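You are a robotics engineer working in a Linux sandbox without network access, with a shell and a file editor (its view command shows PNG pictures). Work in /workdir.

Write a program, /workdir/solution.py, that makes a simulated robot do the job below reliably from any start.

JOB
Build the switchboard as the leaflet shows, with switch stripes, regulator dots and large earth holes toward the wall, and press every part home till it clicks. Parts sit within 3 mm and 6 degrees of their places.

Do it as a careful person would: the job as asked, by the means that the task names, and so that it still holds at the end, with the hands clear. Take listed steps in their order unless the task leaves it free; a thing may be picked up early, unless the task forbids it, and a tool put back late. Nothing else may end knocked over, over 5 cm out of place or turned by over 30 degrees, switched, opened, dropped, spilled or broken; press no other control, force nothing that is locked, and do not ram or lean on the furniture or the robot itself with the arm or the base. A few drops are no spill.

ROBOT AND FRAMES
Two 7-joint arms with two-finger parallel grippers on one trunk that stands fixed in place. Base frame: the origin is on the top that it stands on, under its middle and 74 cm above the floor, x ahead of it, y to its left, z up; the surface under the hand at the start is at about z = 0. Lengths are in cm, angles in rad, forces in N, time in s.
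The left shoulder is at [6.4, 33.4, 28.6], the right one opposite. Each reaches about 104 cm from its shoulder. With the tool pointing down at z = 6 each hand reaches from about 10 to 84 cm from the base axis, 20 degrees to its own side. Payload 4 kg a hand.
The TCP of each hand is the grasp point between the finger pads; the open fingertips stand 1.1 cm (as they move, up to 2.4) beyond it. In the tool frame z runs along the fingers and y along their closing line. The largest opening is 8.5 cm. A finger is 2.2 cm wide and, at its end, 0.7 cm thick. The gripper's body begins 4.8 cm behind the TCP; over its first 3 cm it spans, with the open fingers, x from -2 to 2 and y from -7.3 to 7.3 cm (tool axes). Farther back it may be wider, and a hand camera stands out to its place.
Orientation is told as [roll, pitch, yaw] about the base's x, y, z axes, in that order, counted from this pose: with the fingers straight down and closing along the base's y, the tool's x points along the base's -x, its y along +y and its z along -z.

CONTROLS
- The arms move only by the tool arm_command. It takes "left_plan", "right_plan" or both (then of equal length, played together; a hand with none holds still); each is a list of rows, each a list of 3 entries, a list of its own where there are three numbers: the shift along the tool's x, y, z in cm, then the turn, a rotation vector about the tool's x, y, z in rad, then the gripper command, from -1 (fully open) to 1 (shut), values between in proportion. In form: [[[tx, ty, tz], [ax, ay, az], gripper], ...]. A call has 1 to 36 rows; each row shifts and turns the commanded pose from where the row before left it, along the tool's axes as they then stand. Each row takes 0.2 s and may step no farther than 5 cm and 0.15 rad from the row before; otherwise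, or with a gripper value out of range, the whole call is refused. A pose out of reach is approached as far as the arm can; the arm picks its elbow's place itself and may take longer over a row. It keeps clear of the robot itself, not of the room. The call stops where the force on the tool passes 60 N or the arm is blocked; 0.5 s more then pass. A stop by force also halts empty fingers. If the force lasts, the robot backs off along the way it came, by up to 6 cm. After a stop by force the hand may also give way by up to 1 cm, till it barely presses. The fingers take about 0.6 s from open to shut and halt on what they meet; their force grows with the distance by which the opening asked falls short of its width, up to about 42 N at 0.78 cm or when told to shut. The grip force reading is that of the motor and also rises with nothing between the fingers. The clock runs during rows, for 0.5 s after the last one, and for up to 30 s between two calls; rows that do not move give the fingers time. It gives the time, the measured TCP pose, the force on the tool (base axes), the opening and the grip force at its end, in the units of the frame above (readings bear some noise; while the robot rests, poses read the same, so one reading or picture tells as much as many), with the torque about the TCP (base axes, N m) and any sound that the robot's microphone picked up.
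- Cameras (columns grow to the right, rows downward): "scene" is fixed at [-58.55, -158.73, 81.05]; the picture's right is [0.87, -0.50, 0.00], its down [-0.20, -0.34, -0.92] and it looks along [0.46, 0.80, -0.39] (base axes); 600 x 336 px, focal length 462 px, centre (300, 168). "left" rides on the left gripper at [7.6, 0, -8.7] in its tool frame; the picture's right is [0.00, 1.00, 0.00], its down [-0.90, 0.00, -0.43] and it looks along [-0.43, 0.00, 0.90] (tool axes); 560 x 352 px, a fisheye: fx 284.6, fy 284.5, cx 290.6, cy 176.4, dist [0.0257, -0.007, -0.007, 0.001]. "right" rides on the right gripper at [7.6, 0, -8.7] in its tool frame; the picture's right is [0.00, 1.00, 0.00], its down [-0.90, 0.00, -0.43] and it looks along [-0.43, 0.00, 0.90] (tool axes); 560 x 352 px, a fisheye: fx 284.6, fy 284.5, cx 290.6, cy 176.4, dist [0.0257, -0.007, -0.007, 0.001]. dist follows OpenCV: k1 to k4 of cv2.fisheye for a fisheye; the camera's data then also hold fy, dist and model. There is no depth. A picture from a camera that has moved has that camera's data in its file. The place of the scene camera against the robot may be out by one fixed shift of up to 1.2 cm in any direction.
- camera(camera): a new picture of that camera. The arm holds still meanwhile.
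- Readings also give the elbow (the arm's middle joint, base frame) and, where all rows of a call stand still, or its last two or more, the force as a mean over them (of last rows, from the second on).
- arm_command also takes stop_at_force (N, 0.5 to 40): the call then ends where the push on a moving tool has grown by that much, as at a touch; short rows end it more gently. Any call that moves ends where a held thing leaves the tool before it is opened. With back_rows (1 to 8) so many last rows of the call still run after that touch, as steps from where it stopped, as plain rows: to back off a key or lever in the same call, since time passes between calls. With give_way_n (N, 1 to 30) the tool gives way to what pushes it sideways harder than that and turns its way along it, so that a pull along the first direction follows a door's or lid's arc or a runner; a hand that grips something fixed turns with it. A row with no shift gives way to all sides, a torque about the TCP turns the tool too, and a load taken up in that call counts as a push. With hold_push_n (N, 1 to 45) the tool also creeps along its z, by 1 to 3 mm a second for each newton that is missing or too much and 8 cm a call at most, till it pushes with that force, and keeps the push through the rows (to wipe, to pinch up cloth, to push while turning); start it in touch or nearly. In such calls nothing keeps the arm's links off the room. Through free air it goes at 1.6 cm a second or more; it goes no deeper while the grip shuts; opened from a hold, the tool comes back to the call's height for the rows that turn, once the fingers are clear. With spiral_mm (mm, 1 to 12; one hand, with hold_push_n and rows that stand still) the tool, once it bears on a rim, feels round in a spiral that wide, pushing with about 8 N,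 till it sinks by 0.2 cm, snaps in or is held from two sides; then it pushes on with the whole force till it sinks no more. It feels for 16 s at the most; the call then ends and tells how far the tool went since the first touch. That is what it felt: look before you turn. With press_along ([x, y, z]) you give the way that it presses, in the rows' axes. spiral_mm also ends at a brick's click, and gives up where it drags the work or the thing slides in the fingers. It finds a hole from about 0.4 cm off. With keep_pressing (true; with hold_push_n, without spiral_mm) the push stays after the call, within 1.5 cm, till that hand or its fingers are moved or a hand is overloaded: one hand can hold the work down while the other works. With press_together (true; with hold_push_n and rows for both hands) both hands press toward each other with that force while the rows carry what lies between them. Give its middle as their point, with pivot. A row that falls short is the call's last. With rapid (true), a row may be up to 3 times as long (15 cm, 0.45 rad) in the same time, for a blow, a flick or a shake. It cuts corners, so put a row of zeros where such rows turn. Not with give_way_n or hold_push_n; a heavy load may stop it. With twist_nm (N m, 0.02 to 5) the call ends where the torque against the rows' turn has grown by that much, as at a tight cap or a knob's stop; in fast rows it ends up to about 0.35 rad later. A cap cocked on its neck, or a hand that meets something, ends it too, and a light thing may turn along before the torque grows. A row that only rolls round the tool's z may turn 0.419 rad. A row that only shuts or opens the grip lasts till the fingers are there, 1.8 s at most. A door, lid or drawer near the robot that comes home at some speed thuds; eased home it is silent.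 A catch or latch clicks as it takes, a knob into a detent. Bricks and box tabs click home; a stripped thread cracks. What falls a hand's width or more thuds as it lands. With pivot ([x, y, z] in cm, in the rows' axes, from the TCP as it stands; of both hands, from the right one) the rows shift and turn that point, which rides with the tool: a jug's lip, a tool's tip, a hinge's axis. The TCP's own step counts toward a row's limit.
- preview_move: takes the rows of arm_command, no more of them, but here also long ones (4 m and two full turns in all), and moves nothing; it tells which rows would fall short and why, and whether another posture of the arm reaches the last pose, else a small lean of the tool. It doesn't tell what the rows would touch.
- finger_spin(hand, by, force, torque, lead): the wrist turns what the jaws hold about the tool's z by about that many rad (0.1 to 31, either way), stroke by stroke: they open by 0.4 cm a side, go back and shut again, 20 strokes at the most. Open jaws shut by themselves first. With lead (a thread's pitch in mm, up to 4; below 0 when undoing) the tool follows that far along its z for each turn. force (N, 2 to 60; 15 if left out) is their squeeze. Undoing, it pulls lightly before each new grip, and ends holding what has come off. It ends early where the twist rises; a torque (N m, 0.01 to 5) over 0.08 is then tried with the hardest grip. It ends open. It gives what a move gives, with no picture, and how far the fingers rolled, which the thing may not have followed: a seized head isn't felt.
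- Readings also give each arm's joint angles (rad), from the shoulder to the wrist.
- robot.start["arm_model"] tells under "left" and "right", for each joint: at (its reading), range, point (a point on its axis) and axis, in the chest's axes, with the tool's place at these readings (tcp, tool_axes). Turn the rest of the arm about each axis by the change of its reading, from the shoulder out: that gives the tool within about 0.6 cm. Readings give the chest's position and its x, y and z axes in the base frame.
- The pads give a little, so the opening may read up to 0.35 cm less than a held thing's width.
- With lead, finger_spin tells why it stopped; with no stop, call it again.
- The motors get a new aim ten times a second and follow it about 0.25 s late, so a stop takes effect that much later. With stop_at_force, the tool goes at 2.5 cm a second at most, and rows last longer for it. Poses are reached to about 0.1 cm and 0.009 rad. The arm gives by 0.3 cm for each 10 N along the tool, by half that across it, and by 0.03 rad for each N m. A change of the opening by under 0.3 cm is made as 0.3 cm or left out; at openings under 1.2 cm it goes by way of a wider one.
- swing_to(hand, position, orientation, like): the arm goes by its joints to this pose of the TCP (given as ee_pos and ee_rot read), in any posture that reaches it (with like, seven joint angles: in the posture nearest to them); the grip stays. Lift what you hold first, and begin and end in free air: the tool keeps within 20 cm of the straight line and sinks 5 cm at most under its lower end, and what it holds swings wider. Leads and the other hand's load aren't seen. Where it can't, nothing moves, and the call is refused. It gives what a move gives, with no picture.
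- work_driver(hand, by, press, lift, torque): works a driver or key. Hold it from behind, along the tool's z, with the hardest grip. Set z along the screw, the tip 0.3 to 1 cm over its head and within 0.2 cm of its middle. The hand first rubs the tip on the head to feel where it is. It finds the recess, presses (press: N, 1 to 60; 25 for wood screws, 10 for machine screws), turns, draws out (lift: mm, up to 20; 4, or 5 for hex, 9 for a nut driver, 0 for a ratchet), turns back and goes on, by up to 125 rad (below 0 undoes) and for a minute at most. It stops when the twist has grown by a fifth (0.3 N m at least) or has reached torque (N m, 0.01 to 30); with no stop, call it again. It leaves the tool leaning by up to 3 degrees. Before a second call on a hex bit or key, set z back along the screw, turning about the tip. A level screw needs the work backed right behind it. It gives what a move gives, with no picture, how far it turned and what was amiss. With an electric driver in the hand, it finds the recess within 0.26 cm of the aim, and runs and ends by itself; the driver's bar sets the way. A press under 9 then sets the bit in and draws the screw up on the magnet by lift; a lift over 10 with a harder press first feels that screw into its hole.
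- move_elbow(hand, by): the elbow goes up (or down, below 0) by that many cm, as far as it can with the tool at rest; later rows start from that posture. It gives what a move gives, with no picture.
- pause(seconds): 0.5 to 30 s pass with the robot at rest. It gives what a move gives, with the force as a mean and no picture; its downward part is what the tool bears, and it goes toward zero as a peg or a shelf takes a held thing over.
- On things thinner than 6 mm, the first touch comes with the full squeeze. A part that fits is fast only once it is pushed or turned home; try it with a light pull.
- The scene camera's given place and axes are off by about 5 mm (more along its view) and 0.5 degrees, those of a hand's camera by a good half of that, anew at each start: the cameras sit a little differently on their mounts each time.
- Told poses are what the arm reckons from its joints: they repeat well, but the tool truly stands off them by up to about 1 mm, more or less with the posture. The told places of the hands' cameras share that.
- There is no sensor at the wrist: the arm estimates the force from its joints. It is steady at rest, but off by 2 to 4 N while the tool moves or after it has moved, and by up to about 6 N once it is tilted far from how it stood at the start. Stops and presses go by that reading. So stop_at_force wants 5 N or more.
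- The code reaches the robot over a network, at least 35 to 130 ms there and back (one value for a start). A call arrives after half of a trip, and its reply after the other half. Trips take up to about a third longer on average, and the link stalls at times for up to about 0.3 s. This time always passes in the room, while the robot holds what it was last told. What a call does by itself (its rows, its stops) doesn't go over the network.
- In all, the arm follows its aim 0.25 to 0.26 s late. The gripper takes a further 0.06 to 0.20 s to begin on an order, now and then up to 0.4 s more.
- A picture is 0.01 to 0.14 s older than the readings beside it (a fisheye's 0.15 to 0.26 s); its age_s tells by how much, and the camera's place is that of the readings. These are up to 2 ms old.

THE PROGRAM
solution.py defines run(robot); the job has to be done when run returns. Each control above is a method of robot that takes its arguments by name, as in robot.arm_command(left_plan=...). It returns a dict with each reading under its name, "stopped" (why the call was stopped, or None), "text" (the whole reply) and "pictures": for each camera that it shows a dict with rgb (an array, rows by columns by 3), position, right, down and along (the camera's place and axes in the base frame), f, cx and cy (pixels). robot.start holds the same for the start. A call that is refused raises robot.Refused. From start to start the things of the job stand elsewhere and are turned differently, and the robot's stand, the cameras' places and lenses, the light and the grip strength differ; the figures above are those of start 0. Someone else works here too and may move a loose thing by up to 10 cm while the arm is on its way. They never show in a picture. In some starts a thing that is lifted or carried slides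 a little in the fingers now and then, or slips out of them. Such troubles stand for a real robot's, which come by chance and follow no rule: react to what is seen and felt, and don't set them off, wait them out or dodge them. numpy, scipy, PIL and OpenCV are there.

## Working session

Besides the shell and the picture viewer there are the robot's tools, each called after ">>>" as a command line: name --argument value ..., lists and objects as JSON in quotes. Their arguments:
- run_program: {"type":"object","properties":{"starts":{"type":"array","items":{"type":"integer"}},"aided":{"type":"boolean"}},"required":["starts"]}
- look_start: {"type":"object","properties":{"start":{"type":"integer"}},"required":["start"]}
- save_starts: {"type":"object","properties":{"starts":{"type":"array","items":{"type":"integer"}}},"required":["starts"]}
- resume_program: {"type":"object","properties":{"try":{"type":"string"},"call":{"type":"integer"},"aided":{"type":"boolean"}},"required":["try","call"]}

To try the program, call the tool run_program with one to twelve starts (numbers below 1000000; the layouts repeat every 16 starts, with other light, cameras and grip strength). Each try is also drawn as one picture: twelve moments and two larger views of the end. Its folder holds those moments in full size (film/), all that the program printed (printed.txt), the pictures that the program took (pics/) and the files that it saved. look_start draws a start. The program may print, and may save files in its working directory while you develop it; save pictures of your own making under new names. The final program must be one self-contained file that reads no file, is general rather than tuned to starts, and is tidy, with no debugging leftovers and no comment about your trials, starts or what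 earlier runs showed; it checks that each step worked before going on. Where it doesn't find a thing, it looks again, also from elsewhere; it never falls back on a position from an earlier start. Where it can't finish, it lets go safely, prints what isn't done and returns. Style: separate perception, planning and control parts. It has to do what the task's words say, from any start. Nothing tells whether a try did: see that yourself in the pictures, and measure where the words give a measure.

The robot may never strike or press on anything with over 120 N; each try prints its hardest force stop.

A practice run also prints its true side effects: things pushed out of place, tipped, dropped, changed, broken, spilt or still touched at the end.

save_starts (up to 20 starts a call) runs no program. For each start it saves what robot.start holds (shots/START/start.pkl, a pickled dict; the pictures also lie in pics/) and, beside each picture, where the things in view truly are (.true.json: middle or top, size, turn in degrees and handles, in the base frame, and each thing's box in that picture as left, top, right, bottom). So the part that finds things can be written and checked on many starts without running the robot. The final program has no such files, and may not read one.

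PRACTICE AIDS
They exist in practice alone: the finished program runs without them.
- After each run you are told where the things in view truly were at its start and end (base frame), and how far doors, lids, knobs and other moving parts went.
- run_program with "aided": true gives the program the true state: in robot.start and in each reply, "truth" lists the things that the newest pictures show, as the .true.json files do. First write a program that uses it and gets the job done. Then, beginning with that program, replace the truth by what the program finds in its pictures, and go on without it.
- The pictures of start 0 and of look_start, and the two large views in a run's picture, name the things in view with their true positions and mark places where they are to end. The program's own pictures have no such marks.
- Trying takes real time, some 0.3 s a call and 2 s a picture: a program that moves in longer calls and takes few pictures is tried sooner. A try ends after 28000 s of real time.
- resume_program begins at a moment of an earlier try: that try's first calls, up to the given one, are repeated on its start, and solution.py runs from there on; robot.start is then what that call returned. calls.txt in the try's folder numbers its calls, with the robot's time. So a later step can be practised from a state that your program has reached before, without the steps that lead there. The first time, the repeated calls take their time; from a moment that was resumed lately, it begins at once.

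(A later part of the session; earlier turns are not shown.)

```bash
cd /workdir; cat src/c_picture.py src/d_fit.py src/e_sight.py
```

```text
# ======================================================================================
# Perception: pictures
# ======================================================================================

@dataclass
class Picture:
    """A picture with its projection. The camera's frame is right, down, along."""
    rgb: np.ndarray
    usable: np.ndarray
    frame: np.ndarray
    focal: np.ndarray
    centre: np.ndarray
    fisheye: np.ndarray = None
    robot: tuple = ()     # balls that stand for the robot's body
    screens: tuple = ()   # boxes that may hide some of what is sought

    @staticmethod
    def from_reply(data, mount=np.eye(4)):
        rgb = np.asarray(data["rgb"], np.float32)
        axes = Rotation.from_matrix(np.array([data["right"], data["down"], data["along"]], float).T)
        picture = Picture(rgb, np.ones(rgb.shape[:2], np.uint8), pose(data["position"], axes.as_matrix()) @ mount,
                          np.array([data["f"], data.get("fy", data["f"])], float), np.array([data["cx"], data["cy"]]))
        if data.get("model") == "fisheye":
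            picture.fisheye = np.r_[np.array(data["dist"], float)[::-1], 1]
            picture.usable[:] = 0
            cv2.circle(picture.usable, tuple(picture.centre.astype(int).tolist()), 312, 1, -1)
        return picture

    @property
    def eye(self):
        return self.frame[:3, 3]

    def project(self, points, frame=None):
        frame = self.frame if frame is None else frame
        local = (points - frame[:3, 3]) @ frame[:3, :3]
        if self.fisheye is None:
            return self.centre + self.focal * local[..., :2] / np.maximum(local[..., 2:], 1e-3)
        radius = np.maximum(np.hypot(local[..., 0], local[..., 1]), 1e-9)
        angle = np.minimum(np.arctan2(radius, local[..., 2]), 1.45)
        bent = angle * np.polyval(self.fisheye, angle * angle)
        return self.centre + self.focal * local[..., :2] * (bent / radius)[..., None]

    def rays(self, pixels):
        flat = (np.asarray(pixels, float) - self.centre) / self.focal
        if self.fisheye is None:
            return np.concatenate([flat, np.ones_like(flat[..., :1])], -1) @ self.frame[:3, :3].T
        angle = bent = np.maximum(np.linalg.norm(flat, axis=-1, keepdims=True), 1e-9)
        for _ in range(4):
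            angle = bent / np.polyval(self.fisheye, angle * angle)
        return np.concatenate([flat * np.sin(angle) / bent, np.cos(angle)], -1) @ self.frame[:3, :3].T

    def on_plane(self, pixels, height):
        rays = self.rays(pixels)
        return self.eye + rays * (height - self.eye[2]) / np.minimum(rays[..., 2:], -1e-3)

    def shows(self, pixels):
        return sample(self.usable, pixels, cv2.INTER_NEAREST) > 0

    def screened(self, points):
        return np.any([np.zeros(len(points), bool)] + [box.hides(points, self.eye) for box in self.screens], 0)

    def close_up(self, point, radius, scale=None):
        """The neighbourhood of a point as a plain camera aimed at it would see it; scale is in px per cm."""
        distance = np.linalg.norm(point - self.eye)
        native = self.focal[0] / distance
        scale = scale or float(np.clip(native, 9, min(24, 280 / radius)))
        along = (point - self.eye) / distance
        right = unit(np.cross(self.frame[:3, 1], along))
        half = int(radius * scale)
        view = Picture(None, None, pose(self.eye, np.column_stack([right, np.cross(along, right), along])),
                       np.full(2, scale * distance), np.full(2, float(half)), screens=self.screens)
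        steps = np.arange(2 * half + 1)
        pixels = self.project(self.eye + view.rays(np.dstack(np.meshgrid(steps, steps))))
        smooth = cv2.GaussianBlur(self.rgb, (0, 0), 0.4 * native / scale) if native > 1.4 * scale else self.rgb
        view.rgb = np.maximum(sample(smooth, pixels, cv2.INTER_CUBIC, cv2.BORDER_REPLICATE), 0)
        view.usable = sample(self.usable, pixels, cv2.INTER_NEAREST)
        return view

    def paint_box(self, image, box, value, margin=0.0):
        corners = box.corners(margin)
        first, second = np.triu_indices(8, 1)
        share = np.linspace(0, 1, 9)[:, None, None]
        points = (corners[first] * share + corners[second] * (1 - share)).reshape(-1, 3)
        points = points[(points - self.eye) @ self.frame[:3, 2] > 0.5]
        if len(points) > 2:
            hull = cv2.convexHull(np.clip(self.project(points), -3000, 3000).round().astype(np.int32))
            cv2.fillConvexPoly(image, hull, value)

    def paint_ball(self, image, ball, value):
        offset = ball[:3] - self.eye
        distance = np.linalg.norm(offset)
        if distance > ball[3] and offset @ self.frame[:3, 2] > -0.1 * distance:
            side = unit(np.cross(offset, [0.31, 0.57, 0.76]))
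            rim = disc(2 * ball[3], 0)[:, :2] @ [side, np.cross(side, offset / distance)]
            cv2.fillConvexPoly(image, cv2.convexHull(self.project(ball[:3] + rim).round().astype(np.int32)), value)

    def hide(self, boxes, margin=0.0):
        for box in boxes:
            self.paint_box(self.usable, box, 0, margin)

    def labels(self, shape, at):
        """For each pixel the patch of the shape that it shows, with the shape at this pose."""
        image = np.zeros(self.usable.shape, np.uint8)
        corners = np.clip(self.project(place(at, shape.corners)), -2000, 2000)
        corners = (corners * 16).round().astype(np.int32)
        eye = place(inverse(at), self.eye)
        depth = np.maximum(shape.spans[:, 0] - eye[2], eye[2] - shape.spans[:, 1])
        order = np.lexsort((shape.normals[:, 2].round(2), -depth))
        for face in order[shape.facing(eye)[order]]:
            cv2.fillConvexPoly(image, corners[shape.faces[face]], int(shape.patches[face]), cv2.LINE_8, 4)
        return image


def sample(image, pixels, method=cv2.INTER_LINEAR, border=cv2.BORDER_CONSTANT):
    flat = np.clip(pixels, -1e4, 1e4).astype(np.float32).reshape(-1, 2)
    values = cv2.remap(image, np.resize(flat, (len(flat) // 1000 + 1, 1000, 2)), None, method, borderMode=border)
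    return values.reshape((-1,) + image.shape[2:])[:len(flat)].reshape(pixels.shape[:-1] + image.shape[2:])


def colour_features(rgb):
    """Log brightness, and the red and blue shares against green."""
    logs = np.log(rgb + 6.0)
    return np.stack([logs.mean(-1), logs[..., 0] - logs[..., 1], logs[..., 2] - logs[..., 1]], -1)


def ramp(value, zero, one):
    return np.clip((value - zero) / (one - zero), 0, 1)


def greenness(features):
    """How much greener than grey a colour is; low for wood, floor and all parts."""
    red, blue = features[..., 1], features[..., 2]
    return np.minimum(-(red + blue) / 2, 0.06 - 1.2 * red)


def peak(response, steps):
    """The place and height of each row's maximum, between the samples."""
    rows = np.arange(len(response))
    best = np.clip(response.argmax(1), 1, len(steps) - 2)
    before, top, after = response[rows, best - 1], response[rows, best], response[rows, best + 1]
    between = np.clip(0.5 * (before - after) / np.minimum(before - 2 * top + after, -1e-6), -1, 1)
    return steps[best] + between * (steps[1] - steps[0]), np.where(top >= np.maximum(before, after), top, 0)


def edge_pixels(picture, points, along, frame=None):
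    """Pixels of points on edges, with each edge's normal in the picture."""
    pixels = picture.project(points, frame)
    tangents = unit(picture.project(points + 0.01 * along, frame) - pixels)
    return pixels, np.column_stack([-tangents[:, 1], tangents[:, 0]])


def profiles(image, pixels, normals, steps):
    """The picture's values across edges, averaged along them a little."""
    across = pixels[:, None] + steps[:, None] * normals[:, None]
    along = np.column_stack([normals[:, 1], -normals[:, 0]])[:, None]
    return sum(sample(image, across + side * along, cv2.INTER_CUBIC) for side in (-1, 0, 1)) / 3


# ======================================================================================
# Perception: fitting the parts' shapes
# ======================================================================================

def patch_colours(view, shape, labels):
    count = len(shape.materials)
    inner = cv2.erode(labels, np.ones((3, 3))) == cv2.dilate(labels, np.ones((3, 3)))
    weights = (view.usable * np.where(inner, 1.0, 0.02)).ravel()
    sums = [np.bincount(labels.ravel(), weights * view.rgb[..., channel].ravel(), count) for channel in range(3)]
    return np.column_stack(sums) / (np.bincount(labels.ravel(), weights, count)[:, None] + 1e-6)


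def match_edges(view, shape, at, reach):
    """Seeks the shape's visible edges in the view, up to reach pixels from where they should be.

    Gives points of the shape, their edges' normals, where they were found, and how clearly.
    """
    labels = view.labels(shape, at)
    colours = patch_colours(view, shape, labels)
    first = np.flatnonzero(shape.facing(place(inverse(at), view.eye))[shape.face_of_corner])
    lines = shape.corners[shape.next_corner[first]] - shape.corners[first]
    counts = np.ceil(np.linalg.norm(lines, axis=1) / 0.3).astype(int)
    edge = np.repeat(np.arange(len(first)), counts)
    share = (np.arange(len(edge)) - (np.cumsum(counts) - counts)[edge] + 0.5) / counts[edge]
    points = shape.corners[first[edge]] + lines[edge] * share[:, None]
    pixels, normals = edge_pixels(view, place(at, points), unit(lines[edge]) @ at[:3, :3].T)
    inside, outside = (sample(labels, pixels + side * normals, cv2.INTER_NEAREST) for side in (-1.3, 1.3))
    own = inside == shape.patches[shape.face_of_corner[first[edge]]]
    keep = (outside < inside) & (outside == 0 if shape.smooth else own)
    keep &= view.shows(pixels + 2 * normals) & view.shows(pixels - 2 * normals) & ~view.screened(place(at, points))
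    points, pixels, normals, inside, outside = (a[keep] for a in (points, pixels, normals, inside, outside))
    if not len(points):
        return points, normals, pixels, np.zeros(0)
    steps = np.arange(-reach - 1.5, reach + 1.6, 0.5)
    values = profiles(view.rgb, pixels, normals, steps)
    contrast = np.where(outside[:, None] == 0, values[:, -2:].mean(1), colours[outside]) - colours[inside]
    response = ((values[:, 4:] - values[:, :-4]) * unit(contrast)[:, None]).sum(-1)
    offsets, strength = peak(response * (1 - 0.4 * (steps[2:-2] / (reach + 0.5)) ** 2), steps[2:-2])
    clarity = ramp(np.minimum(strength, np.linalg.norm(contrast, axis=1)), 6, 40)
    return points, normals, pixels + offsets[:, None] * normals, clarity


def adjust(views, shape, poses, count, reaches):
    """Finds count unknowns, each expected within about 1, so that the shape's edges meet those in the views.

    poses(unknowns) gives the shape's pose for each view.
    """
    unknowns = np.zeros(count)
    for reach in reaches:
        matches = [match_edges(view, shape, at, reach) for view, at in zip(views, poses(unknowns))]
        clarity = np.concatenate([match[3] for match in matches])

        def misses(trial):
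            return np.concatenate([((view.project(place(at, points)) - found) * normals).sum(1)
                                   for view, at, (points, normals, found, _) in zip(views, poses(trial), matches)])

        miss = misses(unknowns)
        slopes = np.column_stack([(misses(unknowns + step) - miss) / 0.01 for step in 0.01 * np.eye(count)])
        step = np.zeros(count)
        for softness in reach * np.array([1, 0.6, 0.4, 0.3]):
            weighted = slopes.T * clarity / (1 + ((miss + slopes @ step) / softness) ** 2)
            step = -np.linalg.solve(weighted @ slopes + np.eye(count), weighted @ miss + unknowns)
        unknowns = unknowns + step
    return unknowns


def nudge(amounts):
    return pose(amounts[:3], turn(amounts[3:]))


def refine(views, shape, start, axes, freedom, reaches=(3, 2, 1.5, 1.5)):
    """The pose at which the shape fits; freedom is how far it may be off along and about these axes."""
    pivot = pose(place(start, shape.centre), axes)
    spread = np.diag(freedom)[np.flatnonzero(freedom)]

    def poses(unknowns):
        return [pivot @ nudge(unknowns @ spread) @ inverse(pivot) @ start] * len(views)

    return poses(adjust(views, shape, poses, len(spread), reaches))[0]


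def agreement(view, shape, at):
    """The share of the shape's visible edges that the view shows in their place."""
    points, normals, found, clarity = match_edges(view, shape, at, 3)
    miss = ((view.project(place(at, points)) - found) * normals).sum(1)
    return float((ramp(clarity, 0, 0.3) * ramp(np.abs(miss), 1.6, 0.6)).sum() / (len(points) + 3))


def calibrate(pictures, board):
    """The board's pose and the error of the camera's mount, from several pictures of the empty board."""
    views = [picture.close_up(board[:3, 3], 16) for picture in pictures]
    spread = np.diag([1, 1, 0, 0, 0, 0.05])[[0, 1, 5]]

    def solution(unknowns):
        return board @ nudge(unknowns[:3] @ spread), nudge(unknowns[3:] * np.repeat([0.12, 0.001], 3))

    def poses(unknowns):
        at, mount = solution(unknowns)
        return [picture.frame @ inverse(mount) @ inverse(picture.frame) @ at for picture in pictures]

    best = adjust(views, BOARD, poses, 9, (8, 6, 4, 3, 2, 1.5, 1.5))
    return *solution(best), np.median([agreement(view, BOARD, at) for view, at in zip(views, poses(best))])


def measure_hold(picture, tool, kind, hold):
    """The part's pose in the tool's frame as the picture shows it between the fingers, and how well it fits.

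    A part may have sunk in the fingers; less often it has shifted along them or tipped.
    """
    shape, meant = kind.shape, tool @ hold
    if kind is not COVER:
        picture = replace(picture, usable=np.ones_like(picture.usable))
    centre, radius = place(meant, shape.centre), min(shape.radius + 1.8, 11)
    view, coarse = picture.close_up(centre, radius), picture.close_up(centre, radius, 9)
    axes = flat_pose(0, 0, 0, np.arctan2(-tool[0, 1], tool[1, 1]))[:3, :3]
    pivot = pose(place(tool, Z * 1.9), axes)
    freedom = [0.012, 0.03, 0.1, 0.004, 0.012 * (not shape.smooth), 0.005]
    changes = [(0, sunk, 0) for sunk in (0, 0.3, 0.6)]
    if not shape.smooth:
        changes += [(shift, 0, 0) for shift in (-1.2, -0.8, -0.4, 0.4, 0.8, 1.2)]
        changes += [(0, sunk, pitch) for sunk in (0, 0.4) for pitch in (-0.3, -0.12, 0.12, 0.3)]
    fits = []
    for shift, sunk, pitch in changes:
        at = pivot @ pose((shift, 0, -sunk), turn(pitch * Y)) @ inverse(pivot) @ meant
        at = refine([view], shape, refine([coarse], shape, at, axes, freedom, (3, 2)), axes, freedom)
        fit = agreement(view, shape, at)
        surprise = 0.15 * ramp(apart(place(at, shape.centre), centre), 0, 0.35) + 0.6 * pose_gap(at, meant)[1]
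        surprise += 0.05 * sunk
        fits.append((fit - surprise, inverse(tool) @ at, fit))
    return max(fits, key=lambda fit: fit[0])[1:]


def shows_seated(picture, kind, home):
    """Whether the picture shows a part of this kind at this pose."""
    view = picture.close_up(place(home, kind.shape.centre), kind.shape.radius + 2)
    at = refine([view], kind.shape, home, home[:3, :3], [0.2, 0.2, 0.3, 0.02, 0.02, 0.03], (4, 3, 2, 1.5))
    distance, angle = pose_gap(at, home)
    return distance < 0.7 and angle < 0.12 and agreement(view, kind.shape, at) > kind.shape.least_fit


# ======================================================================================
# Perception: telling the parts apart
# ======================================================================================

# Colour features less those of the table nearby: means, then spreads.
# Two rows for each material: its upright faces, then those that face up.
# The last row is for things of a stronger green than the table's.
LOOKS = np.array([
    [-0.50, 0.00, -0.02, 0.45, 0.055, 0.075], [0.00, 0.00, 0.00, 0.18, 0.035, 0.035],
    [-0.90, 0.11, 0.05, 0.35, 0.060, 0.110], [-0.20, 0.18, 0.19, 0.22, 0.040, 0.045],
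    [0.25, 0.12, 0.10, 0.36, 0.050, 0.070], [0.88, 0.17, 0.16, 0.24, 0.040, 0.040],
    [0.00, 0.12, 0.10, 0.36, 0.050, 0.070], [0.60, 0.17, 0.17, 0.24, 0.040, 0.040],
    [-0.55, 0.95, -0.05, 0.40, 0.400, 0.150], [0.00, 0.95, 0.05, 0.35, 0.400, 0.150],
    [-0.50, 0.70, -0.65, 0.35, 0.170, 0.300], [0.20, 0.65, -0.60, 0.28, 0.200, 0.300],
    [-0.05, 0.17, 0.20, 0.20, 0.040, 0.045], [0.10, 0.17, 0.20, 0.18, 0.035, 0.040],
    [-0.30, 0.30, -0.15, 0.30, 0.120, 0.120], [0.08, 0.36, -0.13, 0.20, 0.090, 0.070],
    [-0.50, -0.55, -0.45, 0.40, 0.170, 0.220],
], np.float32)
LEVEL = [0.5, 0.5, 0.08, 0, 0, 0.15]


def table_colours(picture):
    """For each pixel the colour features of the bare table around it."""
    features = colour_features(cv2.GaussianBlur(picture.rgb, (0, 0), 0.7))
    weight = ramp(greenness(features), 0.06, 0.13) * picture.usable
    sums = np.dstack([features * weight[..., None], weight]).astype(np.float32)
    sums = cv2.resize(sums, None, fx=0.25, fy=0.25, interpolation=cv2.INTER_AREA)
    sums = cv2.GaussianBlur(sums, (0, 0), 5) + 0.01 * cv2.GaussianBlur(sums, (0, 0), 25) + 1e-12
    return cv2.resize(sums[..., :3] / sums[..., 3:], picture.rgb.shape[1::-1])


def gains(picture, table, backdrop=np.arange(len(LOOKS)) < 2):
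    """For each pixel and each row of LOOKS, how much better it explains the pixel than the backdrop's rows do."""
    off = ((colour_features(picture.rgb) - table)[..., None, :] - LOOKS[:, :3]) / LOOKS[:, 3:]
    cost = 3.5 * np.log1p((off * off).sum(-1) / 4) + np.log(LOOKS[:, 3:]).sum(1)
    gain = np.clip(np.where(backdrop, cost, np.inf).min(-1, keepdims=True) - cost, -8, 8) * picture.usable[..., None]
    gain[..., :2] = 0
    return gain.astype(np.float32)


def looks_of(view, shape, at):
    """For each pixel the row of LOOKS that it would show; 0 beside the shape."""
    rows = 2 * shape.materials
    rows[shape.patches] += shape.normals @ at[2, :3] > 0.6
    return rows[view.labels(shape, at)]


@dataclass
class Sighting:
    poses: dict       # the best pose of each kind that it might be
    doubts: dict      # how much worse than the best each kind fits
    distance: float   # from which it was seen


class Neighbourhood:
    """The part of a picture around one thing, for trying shapes on it."""

    def __init__(self, picture, table, point, radius, scale=None):
        self.view = picture.close_up(point, radius, scale)
        self.gain = gains(self.view, sample(table, picture.project(point)[None], border=cv2.BORDER_REPLICATE)[0])
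        self.scale = self.view.focal[0] / np.linalg.norm(point - picture.eye)

    def score(self, shape, at):
        rows = looks_of(self.view, shape, at)
        return np.take_along_axis(self.gain, rows[..., None], -1).sum() / self.scale ** 2

    def best_shift(self, shape, at, reach):
        """The score and the pose after the best level shift of up to reach cm."""
        rows = looks_of(self.view, shape, at)
        down, right = np.nonzero(rows)
        steps = np.arange(-int(reach * self.scale), int(reach * self.scale) + 1, 2)
        shifts = grid(steps, steps).astype(int)
        height, width, count = self.gain.shape
        index = ((down * width + right) * count + rows[down, right])[:, None] + shifts @ [count, width * count]
        scores = self.gain.take(index, mode="clip").sum(0)
        centre = place(at, shape.centre)
        found = self.view.on_plane(self.view.project(centre) + shifts[scores.argmax()], centre[2])
        return scores.max() / self.scale ** 2, shifted(at, found - centre)

    def confirms(self, shape, at):
        """Whether the shape is in view at this pose, with its colours and edges, and is no piece of a larger thing."""
        inside = self.view.labels(shape, at) > 0
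        if not inside.any() or self.view.usable[inside].mean() < 0.8:
            return False
        foreign = inside | (cv2.GaussianBlur(self.gain.max(-1), (0, 0), 0.12 * self.scale) > 2.2)
        blobs = ndimage.label(ndimage.maximum_filter(foreign, int(0.45 * self.scale)))[0] * foreign
        beyond = (blobs == blobs[inside][0]) & (ndimage.distance_transform_edt(~inside) > 0.45 * self.scale)
        mean_gain = self.score(shape, at) * self.scale ** 2 / inside.sum()
        sharp = agreement(self.view, shape, at) > shape.least_fit
        return sharp and mean_gain > 0.7 and beyond.sum() < 1.5 * self.scale ** 2


def settled(kind, rough):
    """The resting pose of this kind that is nearest to a rough pose, or None."""
    rest = max(kind.rests, key=lambda candidate: candidate[2, :3] @ rough[2, :3])
    if rest[2, :3] @ rough[2, :3] < 0.94:
        return None
    at = flat_pose(0, 0, 0, yaw_of(rough @ inverse(rest))) @ rest
    return shifted(at, (place(rough, Z * 1.5) - place(at, Z * 1.5)) * [1, 1, 0])


def rough_poses(picture, table, point):
    """The best few guesses at what lies at this point, as (kind, pose). One kind stands for all of its size."""
    near = Neighbourhood(picture, table, point, 6.0, 5)
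    manners = [(kind, rest) for kind in (WHITE_SWITCH, OUTLET) for rest in kind.rests]
    manners += [(kind, rest) for kind in (LENS, KNOB) for rest in kind.rests[:3]]
    manners += [(kind, rest) for kind in (INDICATOR, REGULATOR) for rest in kind.rests[6:]]
    guesses = []
    for kind, rest in manners:
        level = abs(rest[2, 2]) > 0.97
        if level or min(rest[2, :2]) < -0.25:
            period = {"narrow": np.pi, "wide": np.pi / 2, "cap": 0.1}[kind.family] if level else 2 * np.pi
            tries = [near.best_shift(kind.shape, flat_pose(*point[:2], 0, yaw) @ rest, 2.0)
                     for yaw in np.arange(0, period - 0.01, np.pi / 12)]
            guesses.append((*max(tries, key=lambda attempt: attempt[0]), kind))
    guesses.sort(key=lambda guess: -guess[0])
    return [(kind, at) for score, at, kind in guesses[:3] if score > 0.75 * guesses[0][0]]


def identify(picture, table, guesses):
    """Tries each kind and each way round on rough (kind, pose) guesses; gives the best as a sighting, or None."""
    point = place(guesses[0][1], guesses[0][0].shape.centre)
    wide, near = Neighbourhood(picture, table, point, 4.6, 8), Neighbourhood(picture, table, point, 4.6)
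    fits = []
    for guessed, rough in guesses:
        rough = refine([wide.view], guessed.shape, rough, np.eye(3), LEVEL, (4, 3, 2))
        for kind in [other for other in SMALL_KINDS if other.family == guessed.family]:
            if kind.family == "cap" and kind is not guessed:
                continue
            for at in [settled(kind, rough @ change) for change in kind.lookalikes()]:
                if at is not None:
                    at = refine([near.view], kind.shape, at, np.eye(3), LEVEL, (3, 2, 1.5))
                    fits.append((near.score(kind.shape, at) + feature_support(near.view, kind.shape, at), kind, at))
    best, kind, at = max(fits, key=lambda fit: fit[0], default=(0, None, None))
    if kind is None or not near.confirms(kind.shape, at):
        return None
    fits = sorted((fit for fit in fits if fit[1].family == kind.family), key=lambda fit: fit[0])
    doubts = {kind: best - score for score, kind, _ in fits}
    poses = {kind: socket_at_foot([near.view], kind, at) for _, kind, at in fits}
    return Sighting(poses, doubts, float(np.linalg.norm(picture.eye - point)))


def feature_support(view, shape, at):
    """How well the view bears out the edges of what stands on a module's face, or is drawn on it."""
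    points, normals, found, clarity = match_edges(view, shape, at, 2)
    miss = ((view.project(place(at, points)) - found) * normals).sum(1)
    feature = (points[:, 2] > FACE - 0.01) & (np.abs(points[:, :2]) < shape.high[:2] - 0.1).all(1)
    return 0.6 * float((ramp(clarity, 0, 0.3) * ramp(np.abs(miss), 1.4, 0.4) - 0.4)[feature].sum())


def socket_at_foot(views, kind, at):
    """The pose turned end over end if the views show that a cap's socket is at its other end."""
    radius, _, height = kind.shape.high
    evidence = 0.0
    for view in views if kind.socket else []:
        facing = unit(view.eye - place(at, kind.shape.centre)) @ at[:3, 2]
        rings = place(at, [disc(width, height * (facing > 0)) for width in (0.55 * kind.socket, radius + kind.socket / 2)])
        if view.shows(view.project(rings)).all() and not view.screened(rings[0]).any():
            hole, rim = np.median(colour_features(sample(view.rgb, view.project(rings)))[..., 0], 1)
            evidence += np.sign(facing) * ramp(abs(facing), 0.3, 0.7) * (rim - hole - 0.45)
    return at @ pose(height * Z, turn(np.pi * X)) if evidence > 0.05 else at
```

```bash
cd /workdir; cat src/ee_stray.py; head -260 src/f_scene.py
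```

```text
# ======================================================================================
# Perception: parts that lie on other things, in any pose
# ======================================================================================

LEAST_MERIT = 0.15


def gains_over(view, things):
    """The gains against these (shape, pose) things, of which later ones stand in front, and the table."""
    materials = np.zeros(view.usable.shape, np.uint8)
    for shape, at in things:
        labels = view.labels(shape, at)
        materials[labels > 0] = shape.materials[labels[labels > 0]]
    present = materials[..., None] == np.arange(len(LOOKS)) // 2
    present[..., 2 * WOOD:2 * WOOD + 2] |= present[..., :1]
    gain = gains(view, table_colours(view), ndimage.maximum_filter(present, (3, 3, 1)))
    slate = (materials == SLATE) & (view.usable > 0)
    if slate.sum() > 2500:   # where it is shaded, the board's top looks like a dark part
        gain[slate, 2 * DARK:2 * DARK + 2] -= np.clip(np.percentile(gain[slate, 2 * DARK + 1], 80), 0, 2.5)
    return gain


class Evidence:
    """What several views say about each small cube of a region: the gains of the pixels in which it shows."""

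    def __init__(self, views, view_gains, solid, centre, reach, step):
        self.step, self.low = step, np.array([centre[0] - reach, centre[1] - reach, step / 2])
        axes = [np.arange(start, end, step) for start, end in zip(self.low, [*(centre[:2] + reach), 11.5])]
        self.points, self.size = grid(*axes), np.array([len(axis) for axis in axes])
        self.solid = solid(self.points)
        self.sights = unit(np.array([view.eye for view in views]) - centre)
        self.gains = [sample(gain, view.project(self.points), cv2.INTER_NEAREST) * ~view.screened(self.points)[:, None]
                      for view, gain in zip(views, view_gains)]

    def peaks(self, shape, count):
        """The places where most speaks for a thing of this size and these materials."""
        rows = np.isin(np.arange(len(LOOKS)) // 2, shape.materials[1:])
        votes = sum(np.clip(gain[:, rows].max(1), 0 if shape.smooth else -2, 4) for gain in self.gains).reshape(self.size)
        votes = ndimage.gaussian_filter(votes, np.array([1, 1, 0]) * shape.high[1] / 3 / self.step + 0.5).ravel()
        for _ in range(count):
            point = self.points[votes.argmax()]
            votes[np.linalg.norm((self.points - point)[:, :2], axis=1) < 1.5 * shape.high[1]] = -np.inf
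            yield point

    def scores(self, shape, surface, centres, turns):
        """For each pose the gain over the shape's outline, in square cm, as a mean of the views."""
        points, faces, area = surface
        points = (points - shape.centre) @ np.swapaxes(turns, 1, 2) + centres[:, None]
        normals = shape.normals[faces] @ np.swapaxes(turns, 1, 2)
        cubes = np.clip(((points - self.low) / self.step).round().astype(int), 0, self.size - 1)
        cubes = cubes @ [self.size[1] * self.size[2], self.size[2], 1]
        index = cubes * len(LOOKS) + 2 * shape.materials[shape.patches[faces]] + (normals[..., 2] > 0.6)
        total = sum(gain.take(index) * np.maximum(normals @ sight, 0) for gain, sight in zip(self.gains, self.sights))
        buried = ramp(points[..., 2], 0, -0.5) + self.solid[cubes] * (shape is not FRAME)
        return (total / len(self.gains) - 10 * buried).sum(1) * area

    def likely_poses(self, kind, point):
        """A random search around the point that narrows down; gives the best poses that it ends with."""
        shape, surface = kind.shape, kind.shape.surface(500)
        size, count = shape.radius, 3000
        centres = point + np.random.normal(0, [0.25 * size, 0.25 * size, 0.7], (count, 3))
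        turns = turn(np.random.uniform(-np.pi, np.pi, (count, 1)) * Z)
        turns = (turn(np.random.normal(0, 0.15, (count, 3))) if kind is COVER else Rotation.random(count).as_matrix()) @ turns
        scores = self.scores(shape, surface, centres, turns)
        for spread, count in zip(np.geomspace(0.25, 0.015, 50) * size, np.geomspace(400, 12, 50).astype(int)):
            best, tries = np.argsort(-scores)[:count], 1 + 250 // count
            centres, turns, scores = centres[best], turns[best], scores[best]
            steps = np.random.normal(0, spread, (tries * count, 6)) * np.random.rand(tries * count, 6) ** 0.5
            new_centres = np.tile(centres, (tries, 1)) + steps[:, :3]
            new_turns = turn(steps[:, 3:] * 2 / size) @ np.tile(turns, (tries, 1, 1))
            new_scores = self.scores(shape, surface, new_centres, new_turns)
            choice = np.r_[scores, new_scores].reshape(-1, count).argmax(0) * count + np.arange(count)
            centres, turns, scores = (np.concatenate(pair)[choice] for pair in
                                      ((centres, new_centres), (turns, new_turns), (scores, new_scores)))
        return [pose(centre, axes) @ pose(-shape.centre) for centre, axes in zip(centres, turns)]


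def locate_stray(pictures, things, solid, kind, centre):
    """The pose of a part of this kind that lies anyhow on or among the known things, and its merit; else None.

    solid(points) tells where the part cannot be.
    """
    shape, surface, fits = kind.shape, kind.shape.surface(4000), []
    views = [picture.close_up(centre, 24, 8) for picture in pictures]
    view_gains = [gains_over(view, things) for view in views]
    freedom = np.repeat([0.15, 0.2 / shape.radius], 3)

    def fitted(start):
        at = refine(close, shape, start, np.eye(3), freedom, (4, 3, 2, 1.5))
        gain = evidence.scores(shape, surface, place(at, shape.centre)[None], at[None, :3, :3])[0]
        fit = np.sort([agreement(view, shape, at) for view in close])[len(close) // 3:].mean()
        return at, fit, 4 * gain / (len(surface[0]) * surface[2])

    def merit(fit):
        return fit[1] ** 2 * fit[2]

    for point in Evidence(views, view_gains, solid, centre, 20, 0.5).peaks(shape, 6 if shape.smooth else 3):
        evidence = Evidence(views, view_gains, solid, point, 1.5 * shape.radius + 1, 0.12 + 0.025 * shape.radius)
        close = [picture.close_up(point, shape.radius + 3) for picture in pictures]
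        best = max(map(fitted, evidence.likely_poses(kind, point) + evidence.likely_poses(kind, point)), key=merit)
        for change in itertools.islice(itertools.cycle(kind.lookalikes()), 60 if best[2] > 0.3 else 0):
            jolt = pose(shape.centre) @ nudge(np.random.normal(0, 3 * freedom) * np.random.rand()) @ pose(-shape.centre)
            best = max(best, fitted(best[0] @ change @ jolt), key=merit)
        fits.append((socket_at_foot(close, kind, best[0]), *best[1:]))
        if merit(best) > 0.6:
            break
    at, fit, _ = best = max(fits, key=merit)
    return (at, merit(best)) if merit(best) > LEAST_MERIT and fit > shape.least_fit else None


# ======================================================================================
# Perception: the scene
# ======================================================================================

def best_placement(evidence, plane, yaws, weights):
    """Slides a pattern over evidence on a level grid; gives its best pose and score.

    weights(u, v) gives the pattern, for each layer of evidence, at these distances from its middle.
    """
    step = plane[1, 0, 0] - plane[0, 0, 0]
    steps = np.arange(-int(17 / step), int(17 / step) + 1) * step
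    x, y = np.meshgrid(steps, steps, indexing="ij")
    results = []
    for yaw in yaws:
        patterns = weights(np.abs(x * np.cos(yaw) + y * np.sin(yaw)), np.abs(y * np.cos(yaw) - x * np.sin(yaw)))
        scores = sum(cv2.filter2D(layer.astype(np.float32), -1, pattern.astype(np.float32), borderType=cv2.BORDER_CONSTANT)
                     for layer, pattern in zip(evidence, patterns))
        results.append((scores.max(), flat_pose(*plane.reshape(-1, 3)[scores.argmax()], yaw)))
    return max(results, key=lambda result: result[0])[::-1]


def level_grid(centre, reach, step):
    steps = np.arange(-reach, reach + step / 2, step)
    return (grid(steps, steps, [0]) + centre).reshape(len(steps), len(steps), 3)


def share(region):
    return region / region.sum()


def against_table(picture):
    """Colour features, the table's typical ones, and how little each pixel looks like the table."""
    features = colour_features(cv2.GaussianBlur(picture.rgb, (0, 0), 0.6))
    green = greenness(features)
    return features, np.median(features[green > np.percentile(green, 80)], 0), ramp(green, 0.13, 0.05)


def find_board(pictures, near=None):
    """The board, up to half a turn, as a grey plate with two darker rows; with the strength of the evidence."""
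    if near is None:
        plane, yaws = level_grid([45, 0, BOARD_TOP], 75, 0.5), np.radians(np.arange(0, 180, 4))
    else:
        plane, yaws = level_grid(near[:3, 3], 18, 0.2), yaw_of(near) + np.radians(np.arange(-7, 8))
    blur = 2.5 / (plane[1, 0, 0] - plane[0, 0, 0])
    plate, shade = np.zeros((2,) + plane.shape[:2])
    for picture in pictures:
        features, table, foreign = against_table(picture)
        off = features - table
        pixels = picture.project(plane)
        seen = picture.shows(pixels)
        grey = seen * sample(foreign * ramp(off[..., 0], 0.55, 0.3) * ramp(off[..., 1] - off[..., 2], 0.4, 0.2), pixels)
        brightness = sample(features[..., 0], pixels)
        mean = cv2.GaussianBlur(brightness * grey, (0, 0), blur) / (cv2.GaussianBlur(grey, (0, 0), blur) + 1e-3)
        plate += (2 * grey - 1) * seen
        shade += np.clip(brightness - mean, -0.4, 0.4) * grey

    def weights(u, v):
        top, rows = (u < 10.9) & (v < 7.7), (u < 9.1) & (np.abs(v - ROW) < 2.05)
        around = (u < 14) & (v < 11) & ((u > 11.4) | (v > 8.2))
        return share(top) - 0.5 * share(around), 3 * (share(top & ~rows) - share(rows))

    return best_placement([plate, shade], plane, yaws, weights)


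def facing_wall(board, pictures):
    """Turns the board's frame so that y points to the side where the leaflet hides the table."""
    def bare(side):
        points = place(board, grid(np.arange(-14, 15, 2), side * np.arange(23, 36, 2), [-BOARD_TOP]))
        return np.max([picture.shows(picture.project(points)) * (1 - sample(against_table(picture)[2], picture.project(points)))
                       for picture in pictures], 0).mean()

    return board if bare(-1) > bare(1) else board @ flat_pose(0, 0, 0, np.pi)


def leaflet_evidence(picture, ground, stands):
    """For each stand (u, v, yaw) of the leaflet, how well its white rim shows there against the table."""
    features, table, foreign = against_table(picture)
    white = foreign * ramp(features[..., 0] - table[0], 0.1, 0.4) * ramp(features[..., 2], -0.35, -0.2)
    white = ((white - 0.5) * picture.usable).astype(np.float32)
    across, up, scores = np.linspace(-20, 20, 9), np.linspace(1, 24, 6), np.zeros(len(stands))
    for inset in (0.35, -0.35, 1.0, -1.0, -2.5):
        half = LEAFLET_WIDTH / 2 - inset
        rim = np.concatenate([grid(across, [inset], [0]), grid([-half, half], up, [0])]) @ turn(X * LEAFLET_LEAN).T
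        rim[:, 2] = np.maximum(rim[:, 2], 0)
        flat = (rim[:, 0] + 1j * rim[:, 1]) * np.exp(1j * stands[:, 2:]) + stands[:, :1] + 1j * stands[:, 1:2]
        points = place(ground, np.stack(np.broadcast_arrays(flat.real, flat.imag, rim[:, 2]), -1))
        scores += sample(white, picture.project(points)).sum(1) * (1.5 if inset > 0 else -1)
    return scores


def find_cover(picture, height):
    """The cover as a bright frame with two windows, refined by its edges; None if it is not in the picture."""
    plane = level_grid([*picture.eye[:2], height + 0.7], 45, 0.5)
    features, table, foreign = against_table(picture)
    pixels = picture.project(plane)
    bright = sample(foreign * ramp(features[..., 0] - table[0], 0.15, 0.45), pixels)

    def weights(u, v):
        outline, windows = (u < 11.4) & (v < 8.2), (u < 9.3) & (np.abs(v - ROW) < 2.35)
        return [share(outline & ~windows) - 0.6 * share(windows) - 0.4 * share((u < 13.4) & (v < 10.2) & ~outline)]

    rough, score = best_placement([(bright - 0.5) * picture.shows(pixels)], plane, np.radians(np.arange(0, 180, 5)), weights)
    return track_cover(picture, shifted(rough, -0.7 * Z)) if score > 0.45 else None


def track_cover(picture, rough):
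    """The cover near a rough pose, lying level on the battens or on the table; None if it does not show so."""
    shape, height = COVER.shape, BATTEN * (rough[2, 3] > BATTEN / 2)
    at, freedom = flat_pose(*rough[:2, 3], height, yaw_of(rough)), [0.7, 0.7, 0.02, 0.002, 0.002, 0.06]
    at = refine([picture.close_up(at[:3, 3], 16, 7)], shape, at, np.eye(3), freedom, (6, 4, 3, 2))
    view = picture.close_up(at[:3, 3], 16)
    at = refine([view], shape, at, np.eye(3), freedom)
    if agreement(view, shape, at) < 0.6 or picture.shows(picture.project(place(at, shape.corners))).mean() < 0.3:
        return None
    return Sighting({COVER: at}, {COVER: 0.0}, float(np.linalg.norm(picture.eye - at[:3, 3])))


@dataclass(eq=False)
class Part:
    """A loose part as it is believed to be."""
    kind: Kind
    pose: np.ndarray
    doubts: dict = field(default_factory=dict)
    poses: dict = field(default_factory=dict)
    distance: float = np.inf
    age: int = 99         # pictures taken since it was last measured from close by
    misses: int = 0       # close views in a row that did not bear it out
    stray: bool = False   # it lies on or against something, in any pose
    failed: list = field(default_factory=list)   # tool poses at which taking it went wrong
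    identity: object = field(default_factory=object)

    @staticmethod
    def seen_as(sighting):
        if sighting is None:
            return None
        part = Part(None, None)
        part.update(sighting)
        return part

    @property
    def centre(self):
        return place(self.pose, self.kind.shape.centre)

    @property
    def box(self):
        return self.kind.shape.box(self.pose)

    @property
    def upright(self):
        return self.pose[2, 2] > 0.97

    def update(self, sighting):
        weight = min(1.0, (20 / sighting.distance) ** 2)
        self.doubts = {kind: 0.4 * self.doubts.get(kind, 0) + weight * doubt for kind, doubt in sighting.doubts.items()}
        self.poses, self.distance, self.misses = sighting.poses, sighting.distance, 0
        self.age = 0 if sighting.distance < 35 else 99
        self.become(min(self.doubts, key=self.doubts.get))

    def become(self, kind):
        self.kind, self.pose = kind, self.poses.get(kind, self.pose)

    def doubt(self, kind):
        """How unlikely it is of this kind. The looks count less while its face is not up."""
        return (self.doubts.get(kind, 1e4) - min(self.doubts.values())) * (1 if self.upright else 0.25)


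class Scene:
    """All that the pictures have told about the table and what is on it."""
    STEP = 0.5

    def __init__(self, board):
        self.board = board
        self.boards = {side: board for side in SIDES}   # the board as each arm has measured it
        self.parts, self.seated, self.clutter = [], [], []
        self.losses = []    # places where a part has gone missing and has not been sought yet
        self.puzzles = []   # places of things that could not be made out
        self.cover_rest = None
        self.ground = shifted(board, -board[2, 3] * Z)
        self.u, self.v = np.arange(-75, 75, self.STEP), np.arange(-50, 55, self.STEP)
        self.cells = place(self.ground, grid(self.u, self.v, [0])).reshape(len(self.u), len(self.v), 3)
        self.bare, self.bare_from_afar = np.zeros((2,) + self.cells.shape[:2], bool)
        self.covered = np.zeros(self.bare.shape, int)
        self.unsearched = np.zeros(self.bare.shape)
        self.search_again(board[:3, 3], 40)
        self.stands = grid(np.arange(-18, 18.1, 0.5), np.arange(15, 28.1, 0.5), np.radians(np.arange(-12, 13, 2)))
        self.stand_scores = np.zeros(len(self.stands))
        self.leaflet = self.wall = None

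    @property
    def cover(self):
        return next((part for part in self.parts if part.kind is COVER), None)

    def on_board(self, part):
        return self.fixtures()[0].distance(part.centre * [1, 1, 0] + Z) < 1

    def fallen_into(self, seat):
        """A stray part that lies in the mouth of this seat, the right way round, or None."""
        kind, home = seat.kind, seat.pose(self.board)
        for part in [part for part in self.parts if part.stray and part.kind is kind]:
            angle = min(pose_gap(part.pose @ alike, home)[1] for alike in kind.alike())
            offset = part.centre - place(home, kind.shape.centre)
            if np.hypot(*offset[:2]) < 0.35 and offset[2] < kind.sink - kind.least_entry and angle < 0.3:
                return part
        return None

    def spare(self, kind):
        """How many more parts of this kind seem to lie about than are still needed."""
        needed = sum(seat.kind is kind and seat not in self.seated for seat in SEATS)
        return sum(part.kind is kind for part in self.parts) - needed

    def missing(self):
        return [kind for kind in SMALL_KINDS + [COVER] if self.spare(kind) < 0]

    def sort_out(self):
        """Names the parts so that they fit both their looks and the list of what is still needed."""
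        wanted = [seat.kind for seat in SEATS if seat not in self.seated]
        costs = [[part.doubt(kind) for kind in wanted] + [5.0] * len(self.parts) for part in self.parts]
        for row, column in zip(*linear_sum_assignment(costs or [[]])):
            part = self.parts[row]
            part.become(wanted[column] if column < len(wanted) else min(part.doubts, key=part.doubts.get))

    # ---- what stands in the way

    def fixtures(self):
        top = -self.board[2, 3]
        return [Box.between(self.board, (-11.4, -8.2, top), (11.4, 8.2, 0)),
                Box.between(self.board, (-14.2, -10.4, top), (14.2, 10.4, top + 1.3)),
                Box.between(self.board, (4.3, 8, top), (6.8, 11, top + 4.2))]

    def seated_boxes(self):
        return [seat.kind.shape.box(seat.pose(self.board)) for seat in self.seated]

    def obstacles(self, without=None, exact=False):
        """Boxes around all known things but one part. Exact ones leave the cover's windows and its rest open."""
        things = [(part.kind.shape, part.pose) for part in self.parts
                  if without is None or part.identity is not without.identity]
        if self.cover_rest is not None and (without is None or without.kind is not COVER):
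            things.append((COVER_REST, self.cover_rest))
        boxes = [self.leaflet, self.wall, *self.fixtures(), *self.seated_boxes(), *self.clutter]
        for shape, at in things:
            boxes += shape.pieces(at) if exact and shape in (FRAME, COVER_REST) else [shape.box(at)]
        return boxes

    def solid(self, points):
        """Whether each point lies well inside the board or a fitted module."""
        housing, base, _ = self.fixtures()
        inside = housing.distance(points) < -0.4
        for seat in [seat for seat in SEATS if seat.foot < 0]:
            block = replace(seat.kind.block, frame=seat.pose(self.board) @ seat.kind.block.frame)
            if seat in self.seated:
                inside |= block.distance(points) < -0.3
            else:
                inside &= block.distance(points + 0.8 * Z) > 0
        return inside | (base.distance(points) < -0.4)

    def note_leaflet(self, picture):
        distance = np.linalg.norm(picture.eye - place(self.ground, (0, 25, 10)))
        self.stand_scores += leaflet_evidence(picture, self.ground, self.stands) * min(1, 45 / distance) ** 2
```

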